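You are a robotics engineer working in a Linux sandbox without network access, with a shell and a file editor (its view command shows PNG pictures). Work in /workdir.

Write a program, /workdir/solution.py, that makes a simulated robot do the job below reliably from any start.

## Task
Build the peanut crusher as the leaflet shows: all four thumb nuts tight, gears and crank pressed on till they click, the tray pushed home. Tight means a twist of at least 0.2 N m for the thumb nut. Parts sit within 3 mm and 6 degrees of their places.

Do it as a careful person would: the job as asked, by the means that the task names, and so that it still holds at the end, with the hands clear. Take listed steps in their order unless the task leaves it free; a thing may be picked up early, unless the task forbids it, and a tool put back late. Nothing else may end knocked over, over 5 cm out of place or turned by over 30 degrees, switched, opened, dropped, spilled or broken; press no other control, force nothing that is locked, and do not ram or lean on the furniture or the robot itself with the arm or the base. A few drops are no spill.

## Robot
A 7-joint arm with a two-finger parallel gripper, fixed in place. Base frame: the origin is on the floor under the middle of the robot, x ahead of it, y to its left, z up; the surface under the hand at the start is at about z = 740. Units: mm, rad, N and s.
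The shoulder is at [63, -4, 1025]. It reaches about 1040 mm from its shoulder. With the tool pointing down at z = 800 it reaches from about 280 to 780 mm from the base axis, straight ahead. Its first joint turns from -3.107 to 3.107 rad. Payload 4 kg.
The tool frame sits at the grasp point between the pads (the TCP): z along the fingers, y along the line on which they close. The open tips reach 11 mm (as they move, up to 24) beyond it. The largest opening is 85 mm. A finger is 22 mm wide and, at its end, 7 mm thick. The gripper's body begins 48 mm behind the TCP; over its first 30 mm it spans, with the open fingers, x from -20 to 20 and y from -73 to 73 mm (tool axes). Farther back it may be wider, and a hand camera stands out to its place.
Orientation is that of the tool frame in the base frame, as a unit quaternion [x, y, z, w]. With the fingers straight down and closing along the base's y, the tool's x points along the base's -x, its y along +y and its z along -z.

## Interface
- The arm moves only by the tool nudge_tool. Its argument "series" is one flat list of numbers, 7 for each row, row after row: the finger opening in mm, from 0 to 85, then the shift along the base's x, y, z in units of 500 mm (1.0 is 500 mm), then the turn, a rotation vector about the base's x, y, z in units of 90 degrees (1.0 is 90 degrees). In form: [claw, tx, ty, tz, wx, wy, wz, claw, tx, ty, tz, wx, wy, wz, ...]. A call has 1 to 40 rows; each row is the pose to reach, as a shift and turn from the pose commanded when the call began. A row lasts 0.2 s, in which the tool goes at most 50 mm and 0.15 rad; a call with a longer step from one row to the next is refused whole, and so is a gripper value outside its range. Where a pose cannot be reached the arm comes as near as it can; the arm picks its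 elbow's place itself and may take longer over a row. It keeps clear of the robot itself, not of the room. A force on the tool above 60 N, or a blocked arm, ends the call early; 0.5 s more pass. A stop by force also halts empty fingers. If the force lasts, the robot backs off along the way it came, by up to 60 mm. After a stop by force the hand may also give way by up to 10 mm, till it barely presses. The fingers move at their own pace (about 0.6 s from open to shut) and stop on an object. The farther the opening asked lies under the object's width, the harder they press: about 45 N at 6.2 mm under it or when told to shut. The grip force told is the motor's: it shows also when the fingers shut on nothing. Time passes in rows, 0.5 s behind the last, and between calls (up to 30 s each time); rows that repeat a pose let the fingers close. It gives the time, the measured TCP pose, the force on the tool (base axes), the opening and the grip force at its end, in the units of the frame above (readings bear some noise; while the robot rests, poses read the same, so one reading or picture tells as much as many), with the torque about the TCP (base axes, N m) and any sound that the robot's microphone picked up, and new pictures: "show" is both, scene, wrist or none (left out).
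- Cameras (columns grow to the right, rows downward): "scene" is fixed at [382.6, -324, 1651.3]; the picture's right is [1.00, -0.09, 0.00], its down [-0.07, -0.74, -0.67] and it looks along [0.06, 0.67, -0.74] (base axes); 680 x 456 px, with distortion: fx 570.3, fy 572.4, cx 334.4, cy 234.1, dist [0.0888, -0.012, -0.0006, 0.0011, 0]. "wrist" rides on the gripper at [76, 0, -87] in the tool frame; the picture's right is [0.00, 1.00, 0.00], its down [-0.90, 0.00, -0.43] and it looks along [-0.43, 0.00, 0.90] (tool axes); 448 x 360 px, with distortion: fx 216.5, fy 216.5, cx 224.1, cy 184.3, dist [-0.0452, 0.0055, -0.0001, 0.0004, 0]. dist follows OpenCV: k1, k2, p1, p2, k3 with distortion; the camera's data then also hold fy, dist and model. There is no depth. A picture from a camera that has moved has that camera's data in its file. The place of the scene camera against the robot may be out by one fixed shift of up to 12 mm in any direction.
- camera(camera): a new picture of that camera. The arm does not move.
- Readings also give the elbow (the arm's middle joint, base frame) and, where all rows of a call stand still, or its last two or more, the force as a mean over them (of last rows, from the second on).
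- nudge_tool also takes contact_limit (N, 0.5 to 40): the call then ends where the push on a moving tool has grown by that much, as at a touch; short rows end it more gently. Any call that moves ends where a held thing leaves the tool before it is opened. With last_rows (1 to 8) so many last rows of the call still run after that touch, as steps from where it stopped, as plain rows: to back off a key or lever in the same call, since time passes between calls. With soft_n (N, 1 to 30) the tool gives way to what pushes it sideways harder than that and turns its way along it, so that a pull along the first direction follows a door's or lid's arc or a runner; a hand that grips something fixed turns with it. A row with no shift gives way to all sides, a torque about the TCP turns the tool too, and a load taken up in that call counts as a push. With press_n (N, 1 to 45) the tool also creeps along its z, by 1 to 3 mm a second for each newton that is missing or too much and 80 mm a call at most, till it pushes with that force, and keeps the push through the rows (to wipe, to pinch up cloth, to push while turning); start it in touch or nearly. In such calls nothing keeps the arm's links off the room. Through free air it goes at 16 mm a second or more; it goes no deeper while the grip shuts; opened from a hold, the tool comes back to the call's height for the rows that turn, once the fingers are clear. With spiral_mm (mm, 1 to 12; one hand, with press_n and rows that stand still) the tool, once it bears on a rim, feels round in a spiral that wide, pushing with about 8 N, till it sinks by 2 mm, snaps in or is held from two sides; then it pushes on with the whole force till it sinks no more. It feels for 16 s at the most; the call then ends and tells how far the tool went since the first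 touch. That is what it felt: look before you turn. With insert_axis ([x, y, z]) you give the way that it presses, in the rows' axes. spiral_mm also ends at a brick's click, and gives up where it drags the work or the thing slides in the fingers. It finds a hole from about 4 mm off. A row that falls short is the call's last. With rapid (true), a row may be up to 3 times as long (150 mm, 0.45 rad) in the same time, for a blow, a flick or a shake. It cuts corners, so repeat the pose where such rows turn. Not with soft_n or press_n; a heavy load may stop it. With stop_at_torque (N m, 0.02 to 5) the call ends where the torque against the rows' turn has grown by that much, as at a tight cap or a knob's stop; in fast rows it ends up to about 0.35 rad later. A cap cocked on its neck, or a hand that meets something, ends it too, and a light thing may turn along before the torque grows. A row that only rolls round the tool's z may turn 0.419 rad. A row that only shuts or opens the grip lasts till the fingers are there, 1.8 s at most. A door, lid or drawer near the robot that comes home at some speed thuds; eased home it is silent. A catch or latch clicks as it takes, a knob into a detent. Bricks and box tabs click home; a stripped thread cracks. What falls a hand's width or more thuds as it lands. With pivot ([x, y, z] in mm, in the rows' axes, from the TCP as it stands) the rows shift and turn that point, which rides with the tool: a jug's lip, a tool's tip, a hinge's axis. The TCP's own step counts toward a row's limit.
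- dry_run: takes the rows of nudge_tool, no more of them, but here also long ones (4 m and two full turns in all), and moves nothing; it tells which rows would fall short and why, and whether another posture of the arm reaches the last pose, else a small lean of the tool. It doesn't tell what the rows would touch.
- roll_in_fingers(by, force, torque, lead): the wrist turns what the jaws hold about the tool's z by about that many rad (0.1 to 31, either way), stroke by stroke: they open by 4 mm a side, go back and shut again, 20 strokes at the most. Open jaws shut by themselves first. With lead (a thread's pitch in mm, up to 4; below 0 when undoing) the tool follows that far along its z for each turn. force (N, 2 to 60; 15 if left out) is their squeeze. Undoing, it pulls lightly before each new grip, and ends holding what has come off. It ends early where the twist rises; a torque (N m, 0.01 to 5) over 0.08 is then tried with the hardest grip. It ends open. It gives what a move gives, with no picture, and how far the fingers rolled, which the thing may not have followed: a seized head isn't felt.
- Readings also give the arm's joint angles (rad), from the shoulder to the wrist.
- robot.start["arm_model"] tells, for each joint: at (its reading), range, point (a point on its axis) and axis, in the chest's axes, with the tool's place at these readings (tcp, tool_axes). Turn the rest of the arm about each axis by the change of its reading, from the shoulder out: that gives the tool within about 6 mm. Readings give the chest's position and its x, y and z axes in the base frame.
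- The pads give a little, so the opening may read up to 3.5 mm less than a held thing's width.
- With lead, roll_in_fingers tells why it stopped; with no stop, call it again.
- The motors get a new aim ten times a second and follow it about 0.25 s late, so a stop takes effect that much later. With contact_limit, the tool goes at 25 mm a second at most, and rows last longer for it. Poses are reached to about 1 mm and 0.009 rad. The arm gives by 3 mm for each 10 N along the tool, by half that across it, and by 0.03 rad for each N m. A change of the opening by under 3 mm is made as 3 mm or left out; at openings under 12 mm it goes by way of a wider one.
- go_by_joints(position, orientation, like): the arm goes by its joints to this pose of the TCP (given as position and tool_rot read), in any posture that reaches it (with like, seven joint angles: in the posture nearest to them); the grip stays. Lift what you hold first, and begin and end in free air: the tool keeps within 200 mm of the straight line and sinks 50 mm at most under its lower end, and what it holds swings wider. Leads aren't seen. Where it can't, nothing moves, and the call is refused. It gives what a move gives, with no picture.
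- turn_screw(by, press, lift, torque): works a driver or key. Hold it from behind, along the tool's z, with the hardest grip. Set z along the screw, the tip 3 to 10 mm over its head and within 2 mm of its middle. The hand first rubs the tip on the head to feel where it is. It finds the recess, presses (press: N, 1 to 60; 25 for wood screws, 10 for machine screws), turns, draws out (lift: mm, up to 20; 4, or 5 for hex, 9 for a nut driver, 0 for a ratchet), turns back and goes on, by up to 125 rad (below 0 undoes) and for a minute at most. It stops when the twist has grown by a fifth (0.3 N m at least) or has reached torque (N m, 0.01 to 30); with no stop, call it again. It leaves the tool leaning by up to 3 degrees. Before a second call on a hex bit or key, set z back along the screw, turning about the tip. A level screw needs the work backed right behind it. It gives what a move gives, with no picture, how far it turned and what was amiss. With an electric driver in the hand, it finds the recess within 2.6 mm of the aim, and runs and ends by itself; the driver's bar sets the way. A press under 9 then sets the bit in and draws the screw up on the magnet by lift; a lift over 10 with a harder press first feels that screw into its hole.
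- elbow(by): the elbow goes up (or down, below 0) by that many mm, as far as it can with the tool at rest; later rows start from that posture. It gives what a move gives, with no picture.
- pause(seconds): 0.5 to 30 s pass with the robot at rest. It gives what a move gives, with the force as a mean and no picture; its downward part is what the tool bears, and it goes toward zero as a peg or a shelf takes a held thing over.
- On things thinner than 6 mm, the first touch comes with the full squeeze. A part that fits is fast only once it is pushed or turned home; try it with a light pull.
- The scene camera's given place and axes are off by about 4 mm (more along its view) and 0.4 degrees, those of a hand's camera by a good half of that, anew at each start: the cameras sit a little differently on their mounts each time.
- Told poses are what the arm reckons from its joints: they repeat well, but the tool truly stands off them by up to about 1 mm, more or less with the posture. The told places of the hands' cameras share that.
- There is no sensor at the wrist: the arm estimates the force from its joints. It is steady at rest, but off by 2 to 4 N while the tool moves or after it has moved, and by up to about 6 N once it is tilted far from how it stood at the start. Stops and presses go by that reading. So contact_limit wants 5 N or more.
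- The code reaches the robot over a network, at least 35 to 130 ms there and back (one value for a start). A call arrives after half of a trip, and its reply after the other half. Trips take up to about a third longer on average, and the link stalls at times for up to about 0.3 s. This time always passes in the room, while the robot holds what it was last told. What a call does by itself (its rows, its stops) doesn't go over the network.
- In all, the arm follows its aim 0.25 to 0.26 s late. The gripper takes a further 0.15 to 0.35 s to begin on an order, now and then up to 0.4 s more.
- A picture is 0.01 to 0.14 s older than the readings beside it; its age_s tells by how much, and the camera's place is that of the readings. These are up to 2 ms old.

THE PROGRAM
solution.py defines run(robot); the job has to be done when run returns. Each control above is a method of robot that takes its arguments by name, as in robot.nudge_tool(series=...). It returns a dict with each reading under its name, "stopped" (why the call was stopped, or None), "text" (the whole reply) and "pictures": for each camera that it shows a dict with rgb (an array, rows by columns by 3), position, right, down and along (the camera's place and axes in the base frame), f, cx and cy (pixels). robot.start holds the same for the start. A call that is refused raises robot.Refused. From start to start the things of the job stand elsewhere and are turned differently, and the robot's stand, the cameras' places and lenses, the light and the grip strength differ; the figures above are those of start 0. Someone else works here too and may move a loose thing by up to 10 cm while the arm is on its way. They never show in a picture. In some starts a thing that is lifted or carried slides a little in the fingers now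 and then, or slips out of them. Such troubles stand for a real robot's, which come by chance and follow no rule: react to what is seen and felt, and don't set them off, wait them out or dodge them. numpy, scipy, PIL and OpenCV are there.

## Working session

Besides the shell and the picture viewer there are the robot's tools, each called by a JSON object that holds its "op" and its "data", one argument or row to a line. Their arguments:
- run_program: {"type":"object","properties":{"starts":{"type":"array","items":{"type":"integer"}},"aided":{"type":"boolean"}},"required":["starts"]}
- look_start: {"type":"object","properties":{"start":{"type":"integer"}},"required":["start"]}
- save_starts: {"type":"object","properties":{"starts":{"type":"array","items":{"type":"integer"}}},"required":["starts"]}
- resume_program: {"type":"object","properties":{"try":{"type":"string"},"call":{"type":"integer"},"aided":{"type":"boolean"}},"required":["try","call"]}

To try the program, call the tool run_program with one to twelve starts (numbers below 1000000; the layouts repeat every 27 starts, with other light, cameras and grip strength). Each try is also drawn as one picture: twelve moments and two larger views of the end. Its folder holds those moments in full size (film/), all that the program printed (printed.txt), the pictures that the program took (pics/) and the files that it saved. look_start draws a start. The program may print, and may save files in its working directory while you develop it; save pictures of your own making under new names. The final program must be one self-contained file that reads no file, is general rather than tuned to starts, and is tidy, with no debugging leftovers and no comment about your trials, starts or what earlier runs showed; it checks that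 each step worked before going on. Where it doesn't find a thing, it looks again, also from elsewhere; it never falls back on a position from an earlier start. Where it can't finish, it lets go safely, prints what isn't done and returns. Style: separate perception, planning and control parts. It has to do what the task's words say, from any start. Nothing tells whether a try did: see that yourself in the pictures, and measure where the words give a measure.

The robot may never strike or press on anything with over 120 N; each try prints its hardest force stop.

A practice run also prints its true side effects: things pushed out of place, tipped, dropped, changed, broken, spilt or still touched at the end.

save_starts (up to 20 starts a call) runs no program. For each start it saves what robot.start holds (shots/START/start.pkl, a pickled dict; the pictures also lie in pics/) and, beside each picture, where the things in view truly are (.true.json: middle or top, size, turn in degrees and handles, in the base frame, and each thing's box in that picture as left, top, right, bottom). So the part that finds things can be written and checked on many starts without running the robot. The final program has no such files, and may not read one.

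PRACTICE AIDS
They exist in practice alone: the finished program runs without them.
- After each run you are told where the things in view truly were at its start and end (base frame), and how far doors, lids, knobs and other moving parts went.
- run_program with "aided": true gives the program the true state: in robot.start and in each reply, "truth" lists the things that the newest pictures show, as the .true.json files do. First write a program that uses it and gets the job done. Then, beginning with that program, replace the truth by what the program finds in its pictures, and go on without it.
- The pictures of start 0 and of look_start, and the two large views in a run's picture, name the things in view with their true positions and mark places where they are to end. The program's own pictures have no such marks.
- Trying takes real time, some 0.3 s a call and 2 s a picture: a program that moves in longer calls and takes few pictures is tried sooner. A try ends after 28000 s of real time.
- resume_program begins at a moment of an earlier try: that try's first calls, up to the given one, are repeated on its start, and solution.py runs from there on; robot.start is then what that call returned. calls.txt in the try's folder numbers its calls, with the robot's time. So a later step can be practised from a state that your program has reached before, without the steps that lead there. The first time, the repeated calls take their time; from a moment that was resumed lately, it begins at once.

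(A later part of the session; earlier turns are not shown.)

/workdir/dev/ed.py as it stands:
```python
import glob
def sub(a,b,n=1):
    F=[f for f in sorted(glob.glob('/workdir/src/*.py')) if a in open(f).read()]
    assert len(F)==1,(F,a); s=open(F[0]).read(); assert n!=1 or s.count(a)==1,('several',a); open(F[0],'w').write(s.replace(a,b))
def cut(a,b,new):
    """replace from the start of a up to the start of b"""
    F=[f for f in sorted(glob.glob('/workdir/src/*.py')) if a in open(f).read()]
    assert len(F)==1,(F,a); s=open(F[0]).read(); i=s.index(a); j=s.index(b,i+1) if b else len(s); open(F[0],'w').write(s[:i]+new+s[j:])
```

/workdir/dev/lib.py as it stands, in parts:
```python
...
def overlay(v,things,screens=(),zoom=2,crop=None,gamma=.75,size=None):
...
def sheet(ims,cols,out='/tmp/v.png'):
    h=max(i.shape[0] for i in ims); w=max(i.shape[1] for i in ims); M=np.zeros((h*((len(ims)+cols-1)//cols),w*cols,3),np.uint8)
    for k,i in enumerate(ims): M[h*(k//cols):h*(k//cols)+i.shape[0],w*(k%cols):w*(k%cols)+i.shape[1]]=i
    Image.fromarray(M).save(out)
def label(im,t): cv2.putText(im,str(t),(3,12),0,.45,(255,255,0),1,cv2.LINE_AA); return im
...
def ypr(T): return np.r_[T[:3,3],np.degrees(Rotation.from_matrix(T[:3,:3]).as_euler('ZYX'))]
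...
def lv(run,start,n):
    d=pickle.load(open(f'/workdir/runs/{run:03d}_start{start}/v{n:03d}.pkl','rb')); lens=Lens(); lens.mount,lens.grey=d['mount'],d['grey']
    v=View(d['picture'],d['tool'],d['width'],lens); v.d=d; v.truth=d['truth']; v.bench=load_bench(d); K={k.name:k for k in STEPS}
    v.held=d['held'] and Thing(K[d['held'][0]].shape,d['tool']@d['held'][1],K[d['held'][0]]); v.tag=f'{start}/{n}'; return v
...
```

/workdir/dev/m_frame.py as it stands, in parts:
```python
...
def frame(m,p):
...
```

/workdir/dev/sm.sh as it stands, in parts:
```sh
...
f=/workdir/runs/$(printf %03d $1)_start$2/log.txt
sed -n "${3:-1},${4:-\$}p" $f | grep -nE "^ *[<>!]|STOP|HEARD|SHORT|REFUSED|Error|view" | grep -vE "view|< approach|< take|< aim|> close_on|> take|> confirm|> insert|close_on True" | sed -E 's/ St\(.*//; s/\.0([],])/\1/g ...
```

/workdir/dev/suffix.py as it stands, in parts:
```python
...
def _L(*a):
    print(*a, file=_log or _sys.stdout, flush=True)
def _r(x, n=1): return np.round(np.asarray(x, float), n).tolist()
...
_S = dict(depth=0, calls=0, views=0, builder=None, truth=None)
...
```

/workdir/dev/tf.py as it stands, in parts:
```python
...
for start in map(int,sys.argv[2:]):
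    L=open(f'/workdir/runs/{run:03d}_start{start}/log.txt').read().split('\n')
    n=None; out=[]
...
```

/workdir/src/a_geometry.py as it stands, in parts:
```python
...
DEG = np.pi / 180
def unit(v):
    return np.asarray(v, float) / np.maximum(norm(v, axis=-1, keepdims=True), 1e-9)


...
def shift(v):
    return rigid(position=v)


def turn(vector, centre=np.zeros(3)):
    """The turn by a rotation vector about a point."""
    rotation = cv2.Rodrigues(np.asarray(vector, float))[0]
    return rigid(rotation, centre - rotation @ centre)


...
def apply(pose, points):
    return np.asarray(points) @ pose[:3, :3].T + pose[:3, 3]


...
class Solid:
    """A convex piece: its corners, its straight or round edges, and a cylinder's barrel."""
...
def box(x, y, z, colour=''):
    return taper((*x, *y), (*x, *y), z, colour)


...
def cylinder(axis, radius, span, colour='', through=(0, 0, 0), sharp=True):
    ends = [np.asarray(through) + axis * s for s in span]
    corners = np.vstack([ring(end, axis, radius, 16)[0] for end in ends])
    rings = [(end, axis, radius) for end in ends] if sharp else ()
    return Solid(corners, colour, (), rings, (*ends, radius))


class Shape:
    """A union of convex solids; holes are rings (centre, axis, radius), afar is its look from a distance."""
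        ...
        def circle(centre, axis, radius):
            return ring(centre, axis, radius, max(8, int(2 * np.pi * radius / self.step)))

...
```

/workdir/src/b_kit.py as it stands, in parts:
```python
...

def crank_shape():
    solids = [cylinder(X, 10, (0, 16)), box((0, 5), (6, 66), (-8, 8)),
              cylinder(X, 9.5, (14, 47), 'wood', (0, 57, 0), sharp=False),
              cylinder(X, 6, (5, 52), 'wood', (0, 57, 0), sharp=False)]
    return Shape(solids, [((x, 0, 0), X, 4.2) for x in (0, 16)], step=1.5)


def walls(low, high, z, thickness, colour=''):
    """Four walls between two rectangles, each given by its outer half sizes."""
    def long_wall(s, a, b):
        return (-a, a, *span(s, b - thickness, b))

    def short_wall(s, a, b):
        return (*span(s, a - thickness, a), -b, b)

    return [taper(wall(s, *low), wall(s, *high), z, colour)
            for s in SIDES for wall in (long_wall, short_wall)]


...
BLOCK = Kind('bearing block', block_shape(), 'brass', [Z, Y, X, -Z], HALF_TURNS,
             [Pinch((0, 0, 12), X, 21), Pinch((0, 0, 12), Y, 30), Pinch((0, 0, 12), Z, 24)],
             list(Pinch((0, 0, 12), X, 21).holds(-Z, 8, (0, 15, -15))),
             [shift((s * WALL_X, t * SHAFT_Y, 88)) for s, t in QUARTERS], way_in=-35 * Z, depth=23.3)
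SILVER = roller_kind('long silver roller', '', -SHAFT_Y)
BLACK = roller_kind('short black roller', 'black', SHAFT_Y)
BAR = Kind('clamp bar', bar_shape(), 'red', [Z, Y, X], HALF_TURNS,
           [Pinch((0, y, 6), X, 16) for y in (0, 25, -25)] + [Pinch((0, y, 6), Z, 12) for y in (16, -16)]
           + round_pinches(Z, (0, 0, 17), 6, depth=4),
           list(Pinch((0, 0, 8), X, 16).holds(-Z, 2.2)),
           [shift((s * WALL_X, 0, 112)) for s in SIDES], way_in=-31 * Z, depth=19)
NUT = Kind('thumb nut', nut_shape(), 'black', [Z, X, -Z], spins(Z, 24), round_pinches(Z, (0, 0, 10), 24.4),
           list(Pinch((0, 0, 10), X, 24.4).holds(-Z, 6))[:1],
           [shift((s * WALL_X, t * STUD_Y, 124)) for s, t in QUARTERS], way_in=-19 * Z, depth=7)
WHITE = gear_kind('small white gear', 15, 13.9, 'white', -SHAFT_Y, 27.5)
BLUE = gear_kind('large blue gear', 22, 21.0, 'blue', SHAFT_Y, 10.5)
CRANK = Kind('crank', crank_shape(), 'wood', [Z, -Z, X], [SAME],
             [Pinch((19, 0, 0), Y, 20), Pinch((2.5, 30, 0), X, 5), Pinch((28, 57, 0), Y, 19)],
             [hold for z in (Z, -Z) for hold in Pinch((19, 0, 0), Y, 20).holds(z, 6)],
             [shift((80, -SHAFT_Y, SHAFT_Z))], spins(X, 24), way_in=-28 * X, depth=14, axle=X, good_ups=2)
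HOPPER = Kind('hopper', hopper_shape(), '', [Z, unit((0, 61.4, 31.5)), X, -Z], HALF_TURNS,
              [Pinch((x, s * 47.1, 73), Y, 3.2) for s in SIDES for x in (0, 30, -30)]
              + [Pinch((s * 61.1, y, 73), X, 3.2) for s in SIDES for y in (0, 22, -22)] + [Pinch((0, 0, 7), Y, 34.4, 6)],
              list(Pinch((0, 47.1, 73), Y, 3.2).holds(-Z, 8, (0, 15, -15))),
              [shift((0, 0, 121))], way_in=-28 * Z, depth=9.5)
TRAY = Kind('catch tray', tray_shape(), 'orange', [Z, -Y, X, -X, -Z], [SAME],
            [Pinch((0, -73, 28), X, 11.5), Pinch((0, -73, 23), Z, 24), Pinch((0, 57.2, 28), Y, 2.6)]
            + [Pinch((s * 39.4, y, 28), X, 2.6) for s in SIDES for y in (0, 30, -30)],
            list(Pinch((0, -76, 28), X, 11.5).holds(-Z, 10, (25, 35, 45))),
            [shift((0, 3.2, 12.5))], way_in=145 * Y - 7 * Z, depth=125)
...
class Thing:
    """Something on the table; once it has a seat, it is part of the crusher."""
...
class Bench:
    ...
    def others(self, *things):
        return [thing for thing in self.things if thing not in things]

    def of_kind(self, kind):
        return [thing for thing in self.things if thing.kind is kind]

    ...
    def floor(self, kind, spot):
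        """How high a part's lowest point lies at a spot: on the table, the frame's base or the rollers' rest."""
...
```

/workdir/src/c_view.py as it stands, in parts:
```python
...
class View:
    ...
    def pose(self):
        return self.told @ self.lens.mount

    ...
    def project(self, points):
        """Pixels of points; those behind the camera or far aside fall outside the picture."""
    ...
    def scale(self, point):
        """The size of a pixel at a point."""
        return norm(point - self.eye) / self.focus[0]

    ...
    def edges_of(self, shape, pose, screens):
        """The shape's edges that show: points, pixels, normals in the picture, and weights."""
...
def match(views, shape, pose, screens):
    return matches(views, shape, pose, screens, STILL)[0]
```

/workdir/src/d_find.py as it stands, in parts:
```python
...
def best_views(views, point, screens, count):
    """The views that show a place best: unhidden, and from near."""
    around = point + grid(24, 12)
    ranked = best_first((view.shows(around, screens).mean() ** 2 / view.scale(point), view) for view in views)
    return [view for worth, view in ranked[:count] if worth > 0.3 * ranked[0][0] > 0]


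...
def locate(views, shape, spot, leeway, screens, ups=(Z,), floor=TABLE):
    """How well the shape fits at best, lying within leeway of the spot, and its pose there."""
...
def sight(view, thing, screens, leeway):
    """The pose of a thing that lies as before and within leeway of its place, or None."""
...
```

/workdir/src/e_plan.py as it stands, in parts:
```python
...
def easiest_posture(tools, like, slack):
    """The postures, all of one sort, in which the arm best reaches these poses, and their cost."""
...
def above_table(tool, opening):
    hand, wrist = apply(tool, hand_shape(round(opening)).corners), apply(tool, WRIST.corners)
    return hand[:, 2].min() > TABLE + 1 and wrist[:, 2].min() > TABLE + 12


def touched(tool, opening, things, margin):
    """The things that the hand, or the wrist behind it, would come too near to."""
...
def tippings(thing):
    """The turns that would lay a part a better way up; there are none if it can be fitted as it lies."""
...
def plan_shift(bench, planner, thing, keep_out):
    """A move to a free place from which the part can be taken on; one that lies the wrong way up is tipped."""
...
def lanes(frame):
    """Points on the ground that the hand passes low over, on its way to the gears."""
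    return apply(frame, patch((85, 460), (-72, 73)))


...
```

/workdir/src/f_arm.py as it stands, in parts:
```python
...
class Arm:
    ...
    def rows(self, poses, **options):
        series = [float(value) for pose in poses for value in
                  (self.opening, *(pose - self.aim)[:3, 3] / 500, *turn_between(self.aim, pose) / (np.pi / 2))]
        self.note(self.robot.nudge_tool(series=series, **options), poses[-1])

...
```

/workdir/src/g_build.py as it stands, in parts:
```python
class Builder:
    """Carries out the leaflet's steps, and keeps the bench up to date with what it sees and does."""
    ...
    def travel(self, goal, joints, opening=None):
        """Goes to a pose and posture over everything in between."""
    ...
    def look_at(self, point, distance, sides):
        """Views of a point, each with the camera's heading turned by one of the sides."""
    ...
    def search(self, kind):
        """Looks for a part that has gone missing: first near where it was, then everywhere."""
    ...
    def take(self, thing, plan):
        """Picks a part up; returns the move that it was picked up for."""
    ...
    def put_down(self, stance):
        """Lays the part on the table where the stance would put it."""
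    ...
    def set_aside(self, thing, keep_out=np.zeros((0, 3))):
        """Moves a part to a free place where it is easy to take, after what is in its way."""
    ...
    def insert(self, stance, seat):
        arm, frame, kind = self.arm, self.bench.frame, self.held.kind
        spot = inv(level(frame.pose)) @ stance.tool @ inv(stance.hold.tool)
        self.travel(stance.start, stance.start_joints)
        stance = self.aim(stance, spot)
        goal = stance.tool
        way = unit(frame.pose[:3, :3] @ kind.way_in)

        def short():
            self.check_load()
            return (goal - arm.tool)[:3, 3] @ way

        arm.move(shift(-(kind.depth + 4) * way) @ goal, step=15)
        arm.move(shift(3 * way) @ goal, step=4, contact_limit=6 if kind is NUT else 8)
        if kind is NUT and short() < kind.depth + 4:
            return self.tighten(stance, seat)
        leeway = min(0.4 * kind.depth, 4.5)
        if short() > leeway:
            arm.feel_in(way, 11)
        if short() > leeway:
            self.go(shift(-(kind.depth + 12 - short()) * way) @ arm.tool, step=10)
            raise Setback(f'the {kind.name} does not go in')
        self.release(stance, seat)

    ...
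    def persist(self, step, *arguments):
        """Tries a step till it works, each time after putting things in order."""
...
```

View /tmp/v.png

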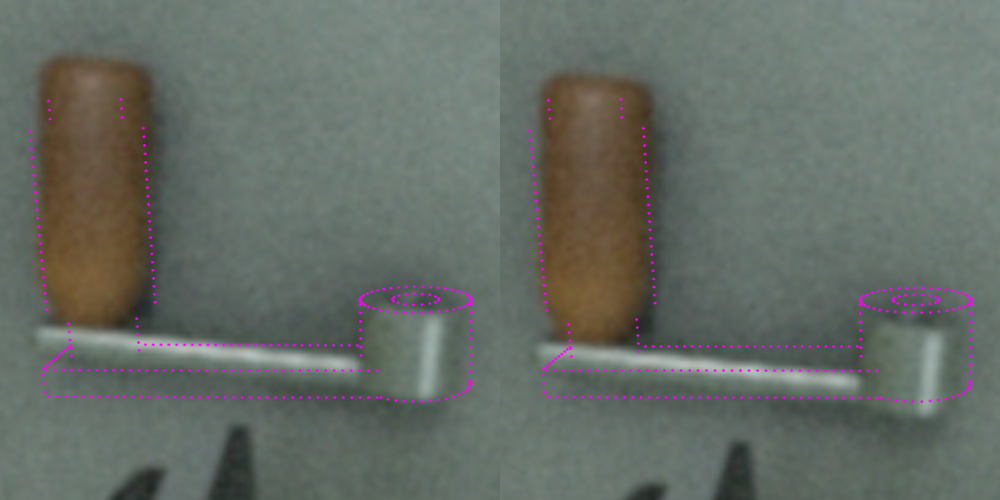

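```bash
cd /workdir/dev && python3 - <<'EOF'
from ed import *
cut('''def crank_shape():''','''def walls(''','''def crank_shape():
    solids = [cylinder(X, 10, (0, 16)), box((0, 5), (6, 66), (-8, 8)),
              cylinder(X, 9.2, (14, 51), 'wood', (0, 57, 0), sharp=False),
              cylinder(X, 6, (5, 14), 'wood', (0, 57, 0), sharp=False)]
    return Shape(solids, [((0, 0, 0), X, 4.2), ((16, 0, 0), X, 4.2), ((51.5, 57, 0), X, 8.3)], step=1.5)


''')
EOF
cat > cr.py <<'EOF'
exec(open('lib.py').read())
import re
ims=[]
for d in sorted(glob.glob('/workdir/runs/02[78]_*')):
    run,start=int(d.split('/')[-1][:3]),int(d.split('start')[1]); n=None
    for l in open(d+'/log.txt'):
        m=re.search(r'view (\d+)',l)
        if m: n=int(m.group(1))
        if '< sight' in l:
            v=lv(run,start,n); T=v.bench.of_kind(CRANK)
            if not T or norm(np.array(eval(l.split('sight ')[1].split(']')[0]+']'))[:2]-T[0].pose[:2,3])>12: continue
            t=T[0]; S=v.bench.others(t); p=sight(v,t,S,25)
            if p is None: print(v.tag,None); continue
            q=match([v],t.shape,p,S); print(v.tag,round(q,2),ypr(p),l.split('sight ')[1][:42])
            ims.append(label(overlay(v,[Thing(t.shape,p)],size=330),v.tag))
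sheet(ims,4)
EOF
python3 cr.py
```

```text
124/60 0.7 [ 597.67  -32.69  750.21 -152.41    0.04    0.01] [597.6, -32.5, 750.2, -152.6, 0.0, 0.0] (0
125/64 0.68 [511.73  26.21 749.67  49.31  -0.09   0.02] [511.4, 26.5, 749.7, 49.3, -0.1, 0.0] (0.7
126/70 0.65 [ 487.48 -751.96  749.99   91.44   -0.01    0.01] [488.2, -751.8, 750.1, 92.6, 0.0, 0.0] (0.
126/72 0.72 [ 460.18 -510.25  749.98  152.7    -0.      0.01] [460.2, -510.4, 750.1, 152.5, -0.0, 0.0] (
127/58 0.62 [636.73 -73.89 750.37 179.11   0.     0.01] [636.8, -73.9, 750.4, 179.0, 0.0, 0.0] (0.
128/62 0.64 [677.69 -90.85 750.28 120.22   0.03   0.03] [677.7, -90.8, 750.2, 120.2, 0.0, 0.0] (0.
129/62 0.56 [ 746.64 -158.72  750.   -158.65    0.01   -0.  ] [746.7, -158.9, 750.1, -158.6, 0.0, -0.0] 
130/67 0.75 [ 800.31 -210.51  749.99   43.38    0.02    0.01] [800.2, -210.4, 749.9, 43.5, 0.0, 0.0] (0.
130/69 0.69 [492.3   55.17 750.12  44.61   0.02   0.03] [492.4, 55.1, 750.0, 44.6, 0.0, 0.0] (0.7s
132/64 0.5 [695.72 -27.91 750.04 -53.82  -0.01   0.  ] [694.7, -29.4, 750.0, -51.3, -0.0, -0.0] (
133/58 0.44 [ 400.86 -639.07  749.99  -80.77    0.02    0.01] [400.5, -639.2, 750.0, -80.7, 0.0, 0.0] (0
133/63 0.45 [ 405.37 -642.01  750.15  -85.72   -0.      0.01] [405.1, -637.9, 750.2, -86.6, -0.0, 0.0] (
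133/68 0.51 [ 406.03 -644.56  750.    -85.64   -0.01   -0.  ] [405.5, -644.6, 750.1, -85.7, -0.0, 0.0] (
133/70 0.42 [ 370.2  -507.41  749.99  -85.51   -0.01   -0.  ] [370.5, -507.6, 750.0, -86.8, -0.0, -0.0] 
```

View /tmp/v.png

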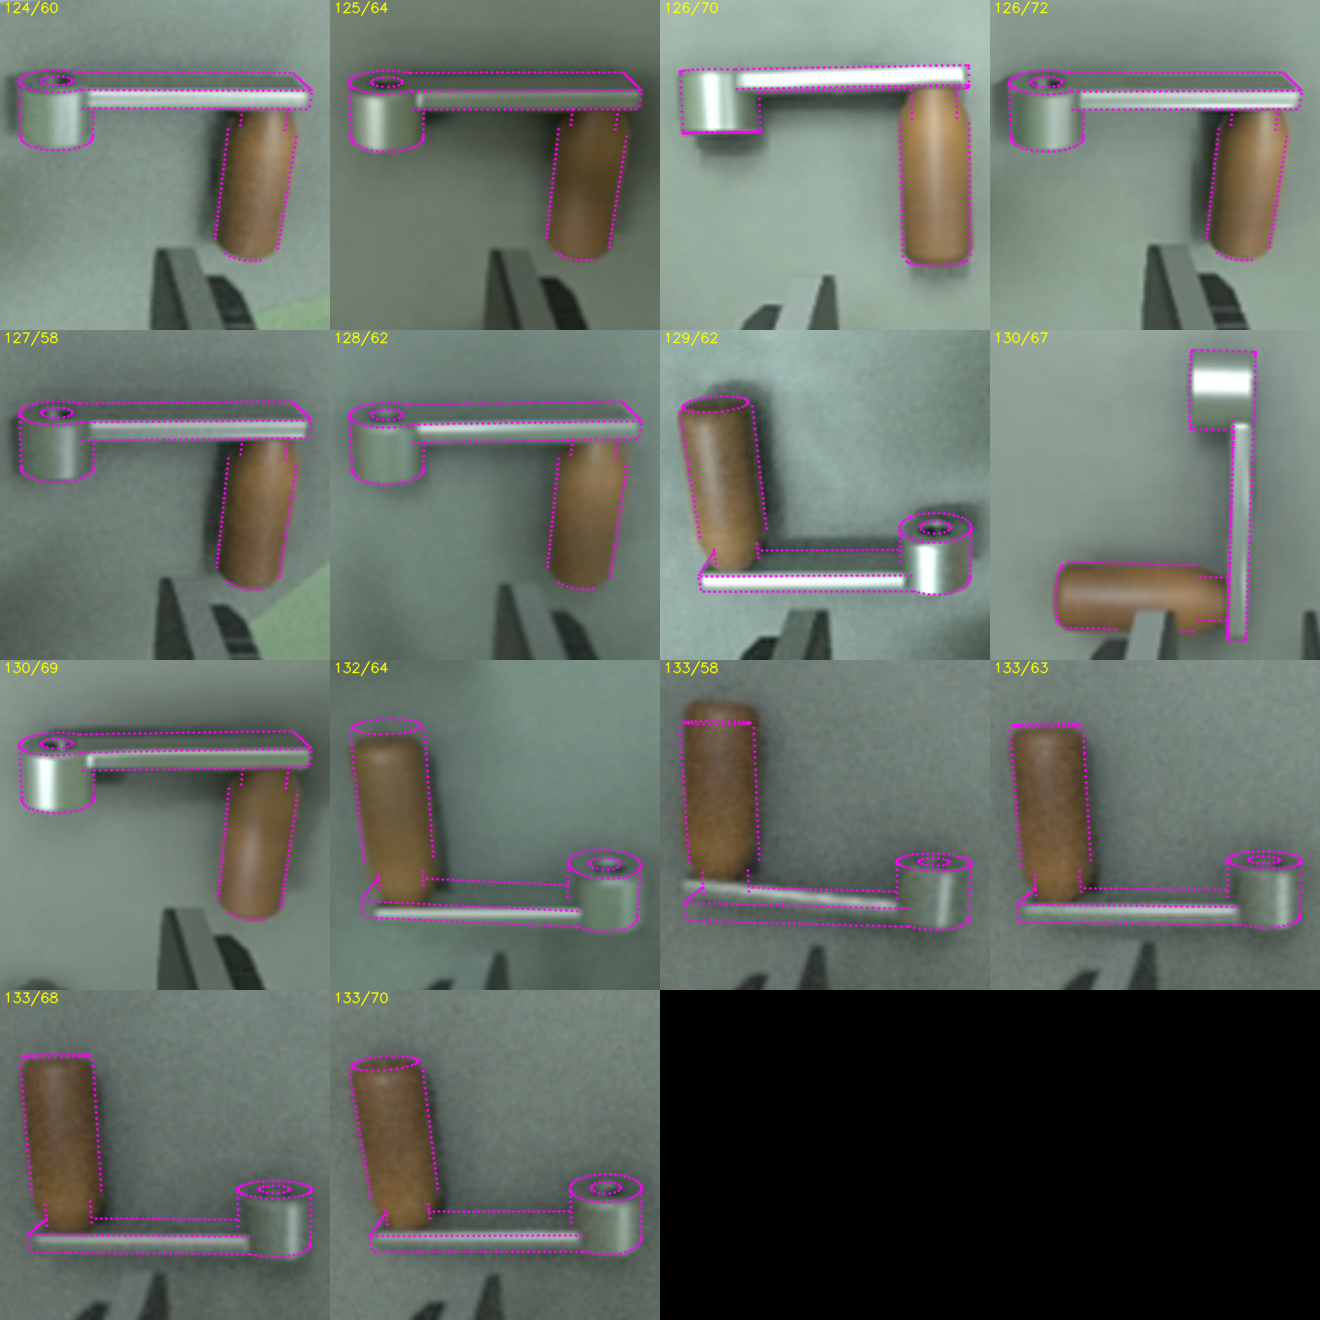

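```bash
cd /workdir/dev && for s in 128 130 133; do grep -A14 "> insert" /workdir/runs/028_start$s/log.txt | tail -32 | grep -E "aim|contact_limit|press_n|track_grip" | sed -E 's/ q\[[^]]*\]//; s/\.0([],])/\1/g; s/, /,/g' | cut -c1-150| tail -6; echo; done; cat /workdir/build.py
```

```text
  < aim St([595.3,194.4,950.2,68.1,0,179.7] o21 c0.1 b[]) (3.1s) 
  #390 t1461 6r o0 d[-0,-0.1,-16.5] err[0.1,0.6,2.8] {'contact_limit': 8} p[595.4,195.1,950] F[-1.9,1.8,5] w2.8
   < track_grip [-54.2,-0.2,73.3,-90.1,0.3,155.6] (0.1s) q 0.60 slid [-1.94,-0.21,-0.53] [0.3,-0.6,-0.1]
  < aim St([570,204.2,797.5,158.3,24.4,179.7] o30 c1.0 b[]) (3.3s) 
  #422 t1525 18r o4 d[63.1,-25.1,-3.4] err[0.2,0,0.5] {'contact_limit': 8} p[513.6,226.7,801] F[-1.2,1.5,-0.2] w12.0
  #423 t1529 17r o4 d[59.3,-23.6,-3.3] err[-5.1,3,0.3] {'contact_limit': 8} p[567.6,206.1,797.6] F[-2,4,-0.2] w12.0 STOP stopped in row 17: the force 

   < track_grip [-54.2,0.1,73.5,-90,-0,155.9] (0.1s) q 0.60 slid [-1.03,0.12,-0.16] [-0,-0.9,0]
  < aim St([562.8,191.1,798.3,179.5,24,-180] o30 c2.0 b[]) (3.6s) 
  #446 t1542 18r o4 d[67.9,-0.7,-3.3] err[-65.9,1,2.7] {'contact_limit': 8} p[436,192.7,804] F[0.8,-0.1,0.6] w12.1 STOP stopped in row 3: the force on
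   < track_grip [-54.4,0,74.1,-89.9,0.2,156.1] (0.1s) q 0.63 slid [-2.19,0.04,0.15] [0.2,-1.1,0.1]
  < aim St([562.6,190.9,799.1,179.5,23.8,179.9] o30 c2.0 b[]) (3.4s) 
  #475 t1624 18r o4 d[65.9,-0.6,-3.3] err[-0.5,0.1,0] {'contact_limit': 8} p[499.2,191.6,802.2] F[1.9,-0.9,1] w12.1

  < aim St([520.8,-222,949.6,3.2,0.3,179.8] o21 c0.1 b[]) (13.4s) 
  #382 t1474 6r o0 d[-0,0.1,-16.4] err[0.2,0.5,3.5] {'contact_limit': 8} p[521,-221.5,950.1] F[-1.9,1.1,0.7] w2.7 STOP stopped in row 6: the force on 
   < track_grip [-53.4,0.2,75,-90,-0,155.3] (0.1s) q 0.58 slid [-1.32,0.19,0.82] [-0,-0.3,-0]
  < aim St([519.7,-194.9,798.9,93.1,24.7,-180] o30 c1.2 b[]) (3.3s) 
  #414 t1548 18r o4 d[3.6,-65.9,-3.2] err[-0.1,-0.1,-0] {'contact_limit': 8} p[516.2,-132.1,801.9] F[0.8,1.5,0.3] w11.9
  #415 t1552 18r o4 d[3.6,-65.8,-3.2] err[-0.5,5.5,-0.1] {'contact_limit': 8} p[519.3,-192.4,798.6] F[-1.8,2.2,-0.4] w11.9 STOP stopped in row 18: the

"""python3 build.py [final | extra.py ...]"""
import glob,sys
src=''.join(open(f).read() for f in sorted(glob.glob('/workdir/src/[a-z]_*.py')))
if sys.argv[1:]!=['final']:
    src+=open('/workdir/dev/suffix.py').read()+''.join('\n'+open(f).read() for f in sys.argv[1:])
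compile(src,'solution.py','exec'); open('/workdir/solution.py','w').write(src); print(len(src.splitlines()),'lines')
```

```bash
cd /workdir/dev && python3 - <<'EOF'
from ed import *
sub('''        arm.move(shift(-(kind.depth + 4) * way) @ goal, step=15)
        arm.move(shift(3 * way) @ goal, step=4, contact_limit=6 if kind is NUT else 8)
''','''        for aside in np.outer((0, 3, -3, 6, -6) if kind is TRAY else (0,), frame.pose[:3, 0]):
            arm.move(shift(aside - (kind.depth + 4) * way) @ goal, step=15)
            arm.move(shift(aside / 2 + 3 * way) @ goal, step=4, contact_limit=6 if kind is NUT else 8)
            if short() < kind.depth - 15:
                break
''')
sub('''              cylinder(X, 9.2, (14, 51), 'wood', (0, 57, 0), sharp=False),
              cylinder(X, 6, (5, 14), 'wood', (0, 57, 0), sharp=False)]''','''              cylinder(X, 9.2, (12, 51), 'wood', (0, 57, 0), sharp=False),
              Solid(cylinder(X, 7, (5, 12), through=(0, 57, 0)).corners, 'wood')]''')
EOF
cat > x_drop.py <<'EOF'
_rng = np.random.default_rng(int(_tm.time()) % 100000)
def _tr(kind):
    return [{k: v for k, v in t.items() if k not in ('box', 'name', 'handles')} for t in _S['truth'] or () if t['name'] == kind.name]
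def _drop(self, thing):
    arm, bench, kind = self.arm, self.bench, thing.kind
    plan = lambda: plan_shift(bench, self.planner, thing, lanes(bench.frame.pose))
    move = plan()
    if not move or move.blockers: return False
    self.take(thing, plan)
    a = arm.tool[:3, 3]; f = _rng.uniform(0.15, 0.6); d = (bench.frame.centre - a) * (1, 1, 0)
    p = a + f * d
    if norm((p - bench.frame.centre)[:2]) < 150 and kind is not BLOCK: p = bench.frame.centre - unit(d) * 170
    p[2] = a[2] + _rng.uniform(10, 70)
    for _ in range(30):
        lean = _rng.choice([-1, 1]) * _rng.uniform(35, 70) * DEG * (_rng.random() < 0.65)
        goal = shift(p - a) @ turn(arm.tool[:3, 1] * lean, a) @ arm.tool
        J = easiest_posture([goal], arm.joints, 0.1)[0]
        if J is not None and above_table(goal, 60) and not touched(goal, 60, bench.things, 15): break
        p[2] += 3
    else: self.put_down(self.source); return False
    self.travel(goal, J[0])
    arm.opening = min(arm.width + 25, 85)
    arm.rows([shift(unit(d) * 25 * k * (kind is not HOPPER) + 3 * k * Z) @ goal for k in (0, 0.3, 1, 2, 2, 2)])
    _L('DROPPED', kind.name, _r(p), 'lean', round(lean / DEG))
    self.last_seen[kind], self.held = arm.tool[:3, 3], None
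    return True
def _right(self, kind, old):
    for _ in range(6):
        new = [t for t in self.bench.of_kind(kind) if t not in old]
        if not new or not tippings(new[0]): break
        self.set_aside(new[0])
    v = self.look_at(new[0].centre, 200, (1.2, -1.2))
    q, pose = locate(v, kind.shape, new[0].centre, 16, self.bench.others(new[0]), kind.ups, self.bench.floor(kind, new[0].centre))
    _L('RESULT', kind.name, f'q {q:.2f} up', _r(pose[2, :3]), 'believed', _r(new[0].pose[2, :3]), _r(new[0].centre), _r(apply(pose, kind.shape.centre)), min(_tr(kind), key=lambda t: norm(np.array(t['centre']) - new[0].centre), default=None))
def _build(self):
    self.persist(self.survey)
    order = [BLOCK, NUT, BAR, BLOCK, NUT, WHITE, CRANK, BLUE, BLOCK, NUT, BAR, TRAY, BLACK, SILVER, HOPPER]
    for kind in order:
        things = self.bench.of_kind(kind)
        if not things: continue
        thing = things[0]; old = things[1:]
        try:
            if self.persist(lambda: _drop(self, ([t for t in self.bench.of_kind(kind) if t not in old])[0])):
                self.persist(_right, self, kind, old)
        except Impasse as e:
            _L('FAILED', kind.name, e, _tr(kind)); self.last_seen.clear()
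Builder.build = _build
EOF
cd /workdir && python3 build.py dev/x_drop.py
```

```text
2158 lines
```

{"op": "run_program", "data": {
  "starts": [134,135,136],
  "aided": true
}}

```text
start 134: the program ran to its end; ended at 1545 s after 694 calls; force stops 0; side effects: pc block2 on the floor; picture: runs/029_start134/film.png
truly, at the start (base frame, mm): crusher frame middle [495.0, -30.0, 805.0], turned -92.0 degrees; bearing block middle [561.0, 190.0, 752.0], turned 83.0 degrees; bearing block middle [298.0, -8.0, 752.0], turned -65.0 degrees; bearing block middle [352.0, 411.0, 752.0], turned 11.0 degrees; bearing block middle [653.0, 331.0, 752.0], turned -101.0 degrees; long silver roller middle [419.0, 174.0, 765.0], turned 176.0 degrees; short black roller middle [492.0, 179.0, 765.0], turned 176.0 degrees; clamp bar middle [613.0, 96.0, 751.0], turned -79.0 degrees; clamp bar middle [539.0, 313.0, 751.0], turned -107.0 degrees; hopper middle [528.0, -385.0, 780.0], turned -77.0 degrees; catch tray middle [448.0, -230.0, 760.0], turned -63.0 degrees; thumb nut middle [345.0, 108.0, 747.0], turned -76.0 degrees; thumb nut middle [515.0, 401.0, 747.0], turned 42.0 degrees; thumb nut middle [420.0, 310.0, 747.0], turned 62.0 degrees; thumb nut middle [625.0, 234.0, 747.0], turned -129.0 degrees; small white gear middle [294.0, 153.0, 746.0], turned 2.0 degrees
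truly, at the end (base frame, mm): crusher frame middle [495.0, -31.0, 805.0], turned -92.0 degrees; bearing block middle [557.0, 289.0, 752.0], turned 81.0 degrees; bearing block middle [298.0, -8.0, 752.0], turned -65.0 degrees; bearing block middle [-75.0, 290.0, 12.0], turned -158.0 degrees; bearing block middle [658.0, 89.0, 755.0], turned -24.0 degrees; long silver roller middle [417.0, 174.0, 765.0], turned -3.0 degrees; short black roller middle [491.0, 179.0, 765.0], turned 177.0 degrees; clamp bar middle [637.0, 8.0, 751.0], turned -169.0 degrees; clamp bar middle [693.0, 232.0, 748.0], turned 163.0 degrees; hopper middle [528.0, -385.0, 780.0], turned -77.0 degrees; catch tray middle [453.0, -230.0, 760.0], turned -62.0 degrees; thumb nut middle [370.0, 84.0, 747.0], turned -66.0 degrees; thumb nut middle [515.0, 401.0, 747.0], turned 42.0 degrees; thumb nut middle [459.0, 199.0, 755.0], turned -106.0 degrees; small white gear middle [356.0, 99.0, 754.0], turned 18.0 degrees; large blue gear middle [582.0, -190.0, 746.0], turned -66.0 degrees
Trying again: can't settle on a way to take the clamp bar.
Trying again: can't settle on a way to take the clamp bar.
Trying again: can't settle on a way to take the clamp bar.
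Trying again: can't settle on a way to take the clamp bar.
Trying again: can't settle on a way to take the clamp bar.
Trying again: can't settle on a way to take the clamp bar.
Trying again: the bearing block is out of reach.
Trying again: the clamp bar is not where it was.
Trying again: the thumb nut is not where it was.
):
            ~~~~~~^^^^^^^^^^^^^^^^^^^
    return _wrapreduction_any_all(a, np.logical_and, 'all', axis, out,
                                  keepdims=keepdims, where=where)
    return reduction(axis=axis, out=out, **passkwargs)
RecursionError: maximum recursion depth exceeded

start 135: the program ran to its end; ended at 2563 s after 960 calls; force stops 0; side effects: none; picture: runs/029_start135/film.png
truly, at the start (base frame, mm): crusher frame middle [484.0, 393.0, 805.0], turned -35.0 degrees; bearing block middle [629.0, 454.0, 752.0], turned 178.0 degrees; bearing block middle [431.0, 264.0, 752.0], turned -120.0 degrees; bearing block middle [199.0, 567.0, 752.0], turned 168.0 degrees; bearing block middle [93.0, 558.0, 752.0], turned -154.0 degrees; long silver roller middle [310.0, 492.0, 765.0], turned -139.0 degrees; short black roller middle [358.0, 545.0, 765.0], turned -139.0 degrees; clamp bar middle [228.0, 460.0, 751.0], turned -132.0 degrees; clamp bar middle [505.0, 577.0, 751.0], turned -142.0 degrees; hopper middle [773.0, 133.0, 780.0], turned -111.0 degrees; catch tray middle [681.0, 327.0, 760.0], turned -69.0 degrees; thumb nut middle [329.0, 812.0, 747.0], turned 119.0 degrees; thumb nut middle [166.0, 676.0, 747.0], turned 153.0 degrees; thumb nut middle [419.0, 632.0, 747.0], turned -52.0 degrees; thumb nut middle [319.0, 701.0, 747.0], turned 24.0 degrees; small white gear middle [823.0, 281.0, 746.0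], turned -140.0 degrees
truly, at the end (base frame, mm): crusher frame middle [490.0, 398.0, 805.0], turned -36.0 degrees; bearing block middle [629.0, 454.0, 752.0], turned 178.0 degrees; bearing block middle [475.0, 373.0, 764.0], turned 104.0 degrees; bearing block middle [11.0, 574.0, 752.0], turned 92.0 degrees; bearing block middle [205.0, 467.0, 752.0], turned 164.0 degrees; long silver roller middle [344.0, 304.0, 758.0], turned 45.0 degrees; short black roller middle [409.0, 571.0, 758.0], turned 44.0 degrees; clamp bar middle [307.0, 397.0, 751.0], turned -97.0 degrees; clamp bar middle [494.0, 552.0, 751.0], turned -137.0 degrees; hopper middle [607.0, 327.0, 794.0], turned -65.0 degrees; catch tray middle [690.0, 385.0, 760.0], turned -80.0 degrees; thumb nut middle [329.0, 812.0, 747.0], turned 119.0 degrees; thumb nut middle [311.0, 440.0, 747.0], turned 57.0 degrees; thumb nut middle [355.0, 413.0, 747.0], turned -54.0 degrees; thumb nut middle [423.0, 615.0, 747.0], turned -46.0 degrees; small white gear middle [662.0, 397.0, 750.0], turned -165.0 degrees
Trying again: the thumb nut was missed.
Trying again: the thumb nut was missed.
Trying again: the thumb nut was missed.
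Trying again: the thumb nut was missed.
Trying again: the thumb nut was missed.
Trying again: the thumb nut was missed.
Trying again: the thumb nut was missed.
Trying again: the thumb nut was missed.
Trying again: the thumb nut was missed.
Trying again: the thumb nut was missed.
Trying again: the thumb nut was missed.
Trying again: the thumb nut was missed.
Trying again: the thumb nut was missed.
Not done: bearing block, short black roller, long silver roller, clamp bar, thumb nut, small white gear, large blue gear, crank, hopper, catch tray.

start 136: the program ran to its end; ended at 1113 s after 425 calls; force stops 0; side effects: none; picture: runs/029_start136/film.png
truly, at the start (base frame, mm): crusher frame middle [610.0, 362.0, 805.0], turned -145.0 degrees; bearing block middle [331.0, 377.0, 752.0], turned -155.0 degrees; bearing block middle [144.0, 535.0, 752.0], turned 11.0 degrees; bearing block middle [260.0, 546.0, 752.0], turned -57.0 degrees; bearing block middle [449.0, 292.0, 752.0], turned -164.0 degrees; long silver roller middle [398.0, 426.0, 765.0], turned -134.0 degrees; short black roller middle [442.0, 484.0, 765.0], turned -134.0 degrees; clamp bar middle [273.0, 471.0, 751.0], turned -60.0 degrees; clamp bar middle [396.0, 606.0, 751.0], turned 112.0 degrees; hopper middle [966.0, 287.0, 780.0], turned -3.0 degrees; catch tray middle [708.0, 202.0, 760.0], turned 124.0 degrees; thumb nut middle [498.0, 538.0, 747.0], turned 82.0 degrees; thumb nut middle [305.0, 316.0, 747.0], turned 157.0 degrees; thumb nut middle [206.0, 638.0, 747.0], turned -172.0 degrees; thumb nut middle [535.0, 606.0, 747.0], turned -128.0 degrees; small white gear middle [584.0, 147.0, 746.0], turned 86.0 degrees
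truly, at the end (base frame, mm): 
Trying again: the thumb nut was missed.
Trying again: the thumb nut was missed.
Trying again: the thumb nut is out of reach.
Trying again: the bearing block is out of reach.
):
            ~~~~~~^^^^^^^^^^^^^^^^^^^
    return _wrapreduction_any_all(a, np.logical_and, 'all', axis, out,
                                  keepdims=keepdims, where=where)
    return reduction(axis=axis, out=out, **passkwargs)
RecursionError: maximum recursion depth exceeded
```

```bash
cd /workdir/runs && for s in 134 135 136; do echo == $s; grep -nE "^ *(DROPPED|RESULT|FAILED)|^ ?[!] " 029_start$s/log.txt | sed -E 's/\.0([],])/\1/g; s/, /,/g; s/-0([],])/0\1/g' | cut -c1-210 | uniq -f1 | head -60; done
```

```text
== 134
59:DROPPED bearing block [530.6,88.3,821.1] lean 0
86:RESULT bearing block q 0.72 up [0,0,1] believed [0,0,1] [526.4,88.3,752.3] [526.3,88.2,752.6] {'centre': [527,89,752],'size': [21,30,24],'yaw': 85,'tilt': 0,'foot_top_z': [740,764]}
105:DROPPED thumb nut [433.1,250.5,850.8] lean 46
126:RESULT thumb nut q 0.55 up [0,0,1] believed [0,0,1] [469.7,317.7,748] [469.9,317.4,748] {'centre': [468,319,753],'size': [25,24,15],'yaw': -97,'tilt': 132,'foot_top_z': [740,767]}
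146:DROPPED clamp bar [521.6,180.2,823] lean 0
229: ! take Setback can't settle on a way to take the clamp bar
230:! set_aside Setback can't settle on a way to take the clamp bar
270: ! take Setback can't settle on a way to take the clamp bar
271:! set_aside Setback can't settle on a way to take the clamp bar
311: ! take Setback can't settle on a way to take the clamp bar
312:! set_aside Setback can't settle on a way to take the clamp bar
351: ! take Setback can't settle on a way to take the clamp bar
352:! set_aside Setback can't settle on a way to take the clamp bar
392: ! take Setback can't settle on a way to take the clamp bar
393:! set_aside Setback can't settle on a way to take the clamp bar
433: ! take Setback can't settle on a way to take the clamp bar
434:! set_aside Setback can't settle on a way to take the clamp bar
435:FAILED clamp bar a step failed again and again [{'centre': [613,96,751],'size': [16,124,22],'yaw': -79,'tilt': 0,'foot_top_z': [740,762]},{'centre': [599,169,802],'size': [16,124,22],'yaw': 169,'tilt': 90,'
457:DROPPED bearing block [584.3,174.1,898.9] lean 68
553: ! take Setback the bearing block is out of reach
554:! set_aside Setback the bearing block is out of reach
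571: ! set_aside Setback the clamp bar is not where it was
572:! set_aside Setback the clamp bar is not where it was
638:RESULT bearing block q 0.75 up [0,0,1] believed [0,0,1] [557.5,288,752] [557.5,287.9,752.6] {'centre': [557,289,752],'size': [21,30,24],'yaw': 81,'tilt': 0,'foot_top_z': [740,764]}
658:DROPPED thumb nut [369.5,84.4,822.8] lean 0
681:RESULT thumb nut q 0.79 up [0,0,1] believed [0,0,1] [368.3,83.7,747.1] [369,84.1,748.2] {'centre': [369,85,747],'size': [25,24,15],'yaw': -66,'tilt': 0,'foot_top_z': [740,755]}
704:DROPPED small white gear [371.4,84.9,854.8] lean 0
758:! search Impasse can't find a small white gear
759:FAILED small white gear can't find a small white gear [{'centre': [356,99,754],'size': [29,29,12],'yaw': 18,'tilt': 50,'foot_top_z': [735,773]}]
782:DROPPED crank [446.4,-249.4,822.1] lean 43
835:! search Impasse can't find a crank
836:FAILED crank can't find a crank []
855:DROPPED large blue gear [606.5,-158.6,835.3] lean 0
896:RESULT large blue gear q 0.51 up [0,0,1] believed [0,0,1] [581.1,-190.9,747] [581.1,-190.8,747] None
918:DROPPED bearing block [391.5,289.4,857.2] lean -38
971:! search Impasse can't find a bearing block
972:FAILED bearing block can't find a bearing block [{'centre': [557,289,752],'size': [21,30,24],'yaw': 81,'tilt': 0,'foot_top_z': [740,764]},{'centre': [298,-8,752],'size': [21,30,24],'yaw': -65,'tilt': 0,'foo
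981: ! approach Setback the thumb nut is not where it was
982:! take Setback the thumb nut is not where it was
1018:DROPPED thumb nut [459.7,199,838.5] lean 0
== 135
61:DROPPED bearing block [455.5,322.9,861.1] lean 0
78:! set_aside Impasse can't get hold of a bearing block
79:FAILED bearing block can't get hold of a bearing block [{'centre': [629,454,752],'size': [21,30,24],'yaw': 178,'tilt': 0,'foot_top_z': [740,764]},{'centre': [470,368,764],'size': [21,30,24],'yaw': 106,'tilt'
101:DROPPED thumb nut [353.4,508.8,820] lean 0
196: ! take Setback the thumb nut was missed
197:! set_aside Setback the thumb nut was missed
231: ! take Setback the thumb nut was missed
232:! set_aside Setback the thumb nut was missed
267: ! take Setback the thumb nut was missed
268:! set_aside Setback the thumb nut was missed
303: ! take Setback the thumb nut was missed
304:! set_aside Setback the thumb nut was missed
339: ! take Setback the thumb nut was missed
340:! set_aside Setback the thumb nut was missed
388: ! take Setback the thumb nut was missed
389:! set_aside Setback the thumb nut was missed
390:FAILED thumb nut a step failed again and again [{'centre': [329,812,747],'size': [25,24,15],'yaw': 119,'tilt': 0,'foot_top_z': [740,755]},{'centre': [343,502,760],'size': [25,24,15],'yaw': -180,'tilt': 90,'
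411:DROPPED clamp bar [319.3,435.5,837.5] lean 0
430:RESULT clamp bar q 0.87 up [0,0,1] believed [0,0,1] [307.5,397.1,750.9] [307.9,397.2,751.5] {'centre': [307,397,751],'size': [16,124,22],'yaw': -97,'tilt': 0,'foot_top_z': [740,762]}
452:DROPPED bearing block [253.1,533.8,848.4] lean 46
506:! search Impasse can't find a bearing block
507:FAILED bearing block can't find a bearing block [{'centre': [629,454,752],'size': [21,30,24],'yaw': 178,'tilt': 0,'foot_top_z': [740,764]},{'centre': [470,368,764],'size': [21,30,24],'yaw': 106,'tilt': 180,
528:DROPPED thumb nut [428.5,590.3,842] lean 0
563: ! take Setback the thumb nut was missed
564:! set_aside Setback the thumb nut was missed
591:RESULT thumb nut q 0.81 up [0,0,1] believed [0,0,1] [351.3,414.5,747.9] [351.7,414.7,747.8] {'centre': [352,415,747],'size': [25,24,15],'yaw': -56,'tilt': 0,'foot_top_z': [740,755]}
615:DROPPED small white gear [660.5,332.9,823.4] lean 0
669:! search Impasse can't find a small white gear
670:FAILED small white gear can't find a small white gear [{'centre': [667,336,750],'size': [29,29,12],'yaw': -149,'tilt': 0,'foot_top_z': [744,756]}]
691:DROPPED crank [467,223.3,836.4] lean 0
724:RESULT crank q 0.60 up [0,0,1] believed [0,0,1] [510.5,285.3,750.2] [512,280.1,761.9] None
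747:DROPPED large blue gear [545,233.9,859.9] lean -54
801:! search Impasse can't find a large blue gear
802:FAILED large blue gear can't find a large blue gear []
823:DROPPED bearing block [259.6,487.1,862.3] lean -45
876:RESULT bearing block q 0.77 up [0,0,1] believed [0,0,1] [205.6,466.9,752] [205.1,467,752.4] {'centre': [205,467,752],'size': [21,30,24],'yaw': 164,'tilt': 0,'foot_top_z': [740,764]}
895:DROPPED thumb nut [389.4,567,818.8] lean 0
933: ! take Setback the thumb nut was missed
934:! set_aside Setback the thumb nut was missed
970: ! take Setback the thumb nut was missed
971:! set_aside Setback the thumb nut was missed
1007: ! take Setback the thumb nut was missed
1008:! set_aside Setback the thumb nut was missed
1044: ! take Setback the thumb nut was missed
1045:! set_aside Setback the thumb nut was missed
1081: ! take Setback the thumb nut was missed
1082:! set_aside Setback the thumb nut was missed
1118: ! take Setback the thumb nut was missed
1119:! set_aside Setback the thumb nut was missed
1120:FAILED thumb nut a step failed again and again []
1141:DROPPED clamp bar [504.8,561.2,841.7] lean 0
1168:RESULT clamp bar q 0.81 up [0,0,1] believed [0,0,1] [494.1,551.3,750.8] [494.1,551,750.8] {'centre': [494,552,751],'size': [16,124,22],'yaw': -137,'tilt': 0,'foot_top_z': [740,762]}
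1195:DROPPED catch tray [632.3,309.8,871.4] lean 55
1217:RESULT catch tray q 0.72 up [0,0,1] believed [0,0,1] [687.7,370.5,760.5] [687.7,370.6,760.6] {'centre': [687,371,760],'size': [82,142,40],'yaw': -71,'tilt': 0,'foot_top_z': [740,780]}
1239:DROPPED short black roller [346.4,514.5,849.9] lean 0
1256:RESULT short black roller q 0.61 up [0,0,1] believed [0,0,1] [408.6,570.1,757.3] [408.7,570.1,757.5] {'centre': [409,571,758],'size': [35,35,138],'yaw': 44,'tilt': 90,'foot_top_z': [737,778]}
1278:DROPPED long silver roller [333.1,313.9,815.3] lean 0
1302:RESULT long silver roller q 0.61 up [0,0,1] believed [0,0,1] [343.7,303.3,757.4] [343.6,303.3,757.4] {'centre': [344,304,758],'size': [35,35,155],'yaw': 45,'tilt': 90,'foot_top_z': [737,778]}
1326:DROPPED hopper [606.1,271.4,922.1] lean -68
1398:! search Impasse can't find a hopper
== 136
59:DROPPED bearing block [459.4,369.7,825.5] lean 61
144:RESULT bearing block q 0.75 up [0,0,1] believed [0,0,1] [307.9,380,752] [308,379.7,752.5] {'centre': [308,380,752],'size': [21,30,24],'yaw': 23,'tilt': 0,'foot_top_z': [740,764]}
163:DROPPED thumb nut [325.7,556.3,837.5] lean 0
247:RESULT thumb nut q 0.84 up [0,0,1] believed [0,0,1] [367.8,359.7,747.5] [367.6,361.3,748.1] {'centre': [367,361,747],'size': [25,24,15],'yaw': 22,'tilt': 0,'foot_top_z': [740,755]}
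267:DROPPED clamp bar [323.4,454.8,858] lean 0
284:RESULT clamp bar q 0.86 up [0,0,1] believed [0,0,1] [281.5,514,751.6] [281.5,514,751.2] {'centre': [282,514,751],'size': [16,124,22],'yaw': -27,'tilt': 0,'foot_top_z': [740,762]}
305:DROPPED bearing block [339.9,501.6,845.6] lean 0
322:RESULT bearing block q 0.75 up [0,0,1] believed [0,0,1] [327.8,703.2,752.2] [328.1,703.1,752.3] {'centre': [328,704,752],'size': [21,30,24],'yaw': 122,'tilt': 0,'foot_top_z': [740,764]}
342:DROPPED thumb nut [436.6,335.4,824.9] lean 53
377: ! take Setback the thumb nut was missed
378:! set_aside Setback the thumb nut was missed
422: ! take Setback the thumb nut was missed
423:! set_aside Setback the thumb nut was missed
454: ! take Setback the thumb nut is out of reach
455:! set_aside Setback the thumb nut is out of reach
458:! set_aside Impasse can't get hold of a thumb nut
459:FAILED thumb nut can't get hold of a thumb nut []
482:DROPPED small white gear [589.6,192.9,868.4] lean 0
509:RESULT small white gear q 0.53 up [0,0,1] believed [0,0,1] [594.7,186.5,746.4] [594.9,186.5,746.6] None
529:DROPPED crank [504.4,238.4,837.8] lean 0
550:RESULT crank q 0.71 up [0,0,1] believed [0,0,1] [519.3,213.7,750] [518.9,213.5,750.1] None
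569:DROPPED large blue gear [638.6,175.1,833.9] lean 0
590:RESULT large blue gear q 0.51 up [0,0,1] believed [0,0,1] [575.5,131.5,746.7] [575.5,131.5,746.9] None
611:DROPPED bearing block [231.9,502.5,847.8] lean 46
667: ! take Setback the bearing block is out of reach
668:! set_aside Setback the bearing block is out of reach
```

```bash
cd /workdir/dev && cat >> lib.py <<'EOF'
def crop(v,p,mm=45,size=260,things=(),gamma=.6):
    c=v.project(np.array([p],float))[0]; zoom=size/(2*mm/v.scale(np.array(p,float))); o=c-size/2/zoom
    im=cv2.warpAffine((255*(v.rgb/255)**gamma).astype(np.uint8),np.array([[zoom,0,-zoom*o[0]],[0,zoom,-zoom*o[1]]]),(size,size),flags=cv2.INTER_CUBIC)
    for t in things:
        for q in v.edges_of(t.shape,t.pose,[])[1]: cv2.circle(im,tuple(int(x) for x in (q-o)*zoom*16),10,(255,0,255),-1,cv2.LINE_AA,4)
    return label(im,v.tag)
def views_in(run,start,a,b):
    import re
    return [int(m.group(1)) for l in open(f'/workdir/runs/{run:03d}_start{start}/log.txt').read().split('\n')[a:b] if (m:=re.search(r'view (\d+)',l))]
def closest(run,start,a,b,p,n=2):
    V=[lv(run,start,k) for k in views_in(run,start,a,b)]
    return best_views(V,np.array(p,float),[],n)
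EOF
python3 - <<'EOF'
exec(open('lib.py').read())
ims=[]
for s,a,b,p,mm in [(134,105,126,(468,319,753),30),(134,704,759,(356,99,754),45),(135,61,79,(470,368,764),60),(135,101,196,(343,502,760),35),(135,895,933,None,35),(136,342,377,None,35),(135,615,670,(667,336,750),70),(135,1326,1398,(607,327,794),130)]:
    if p is None:
        v=lv(29,s,views_in(29,s,a,b)[-1]); p=v.bench.things[-1].centre
    for v in closest(29,s,a,b,p): ims.append(crop(v,p,mm,300))
sheet(ims,4)
EOF
```

```text
(no output)
```

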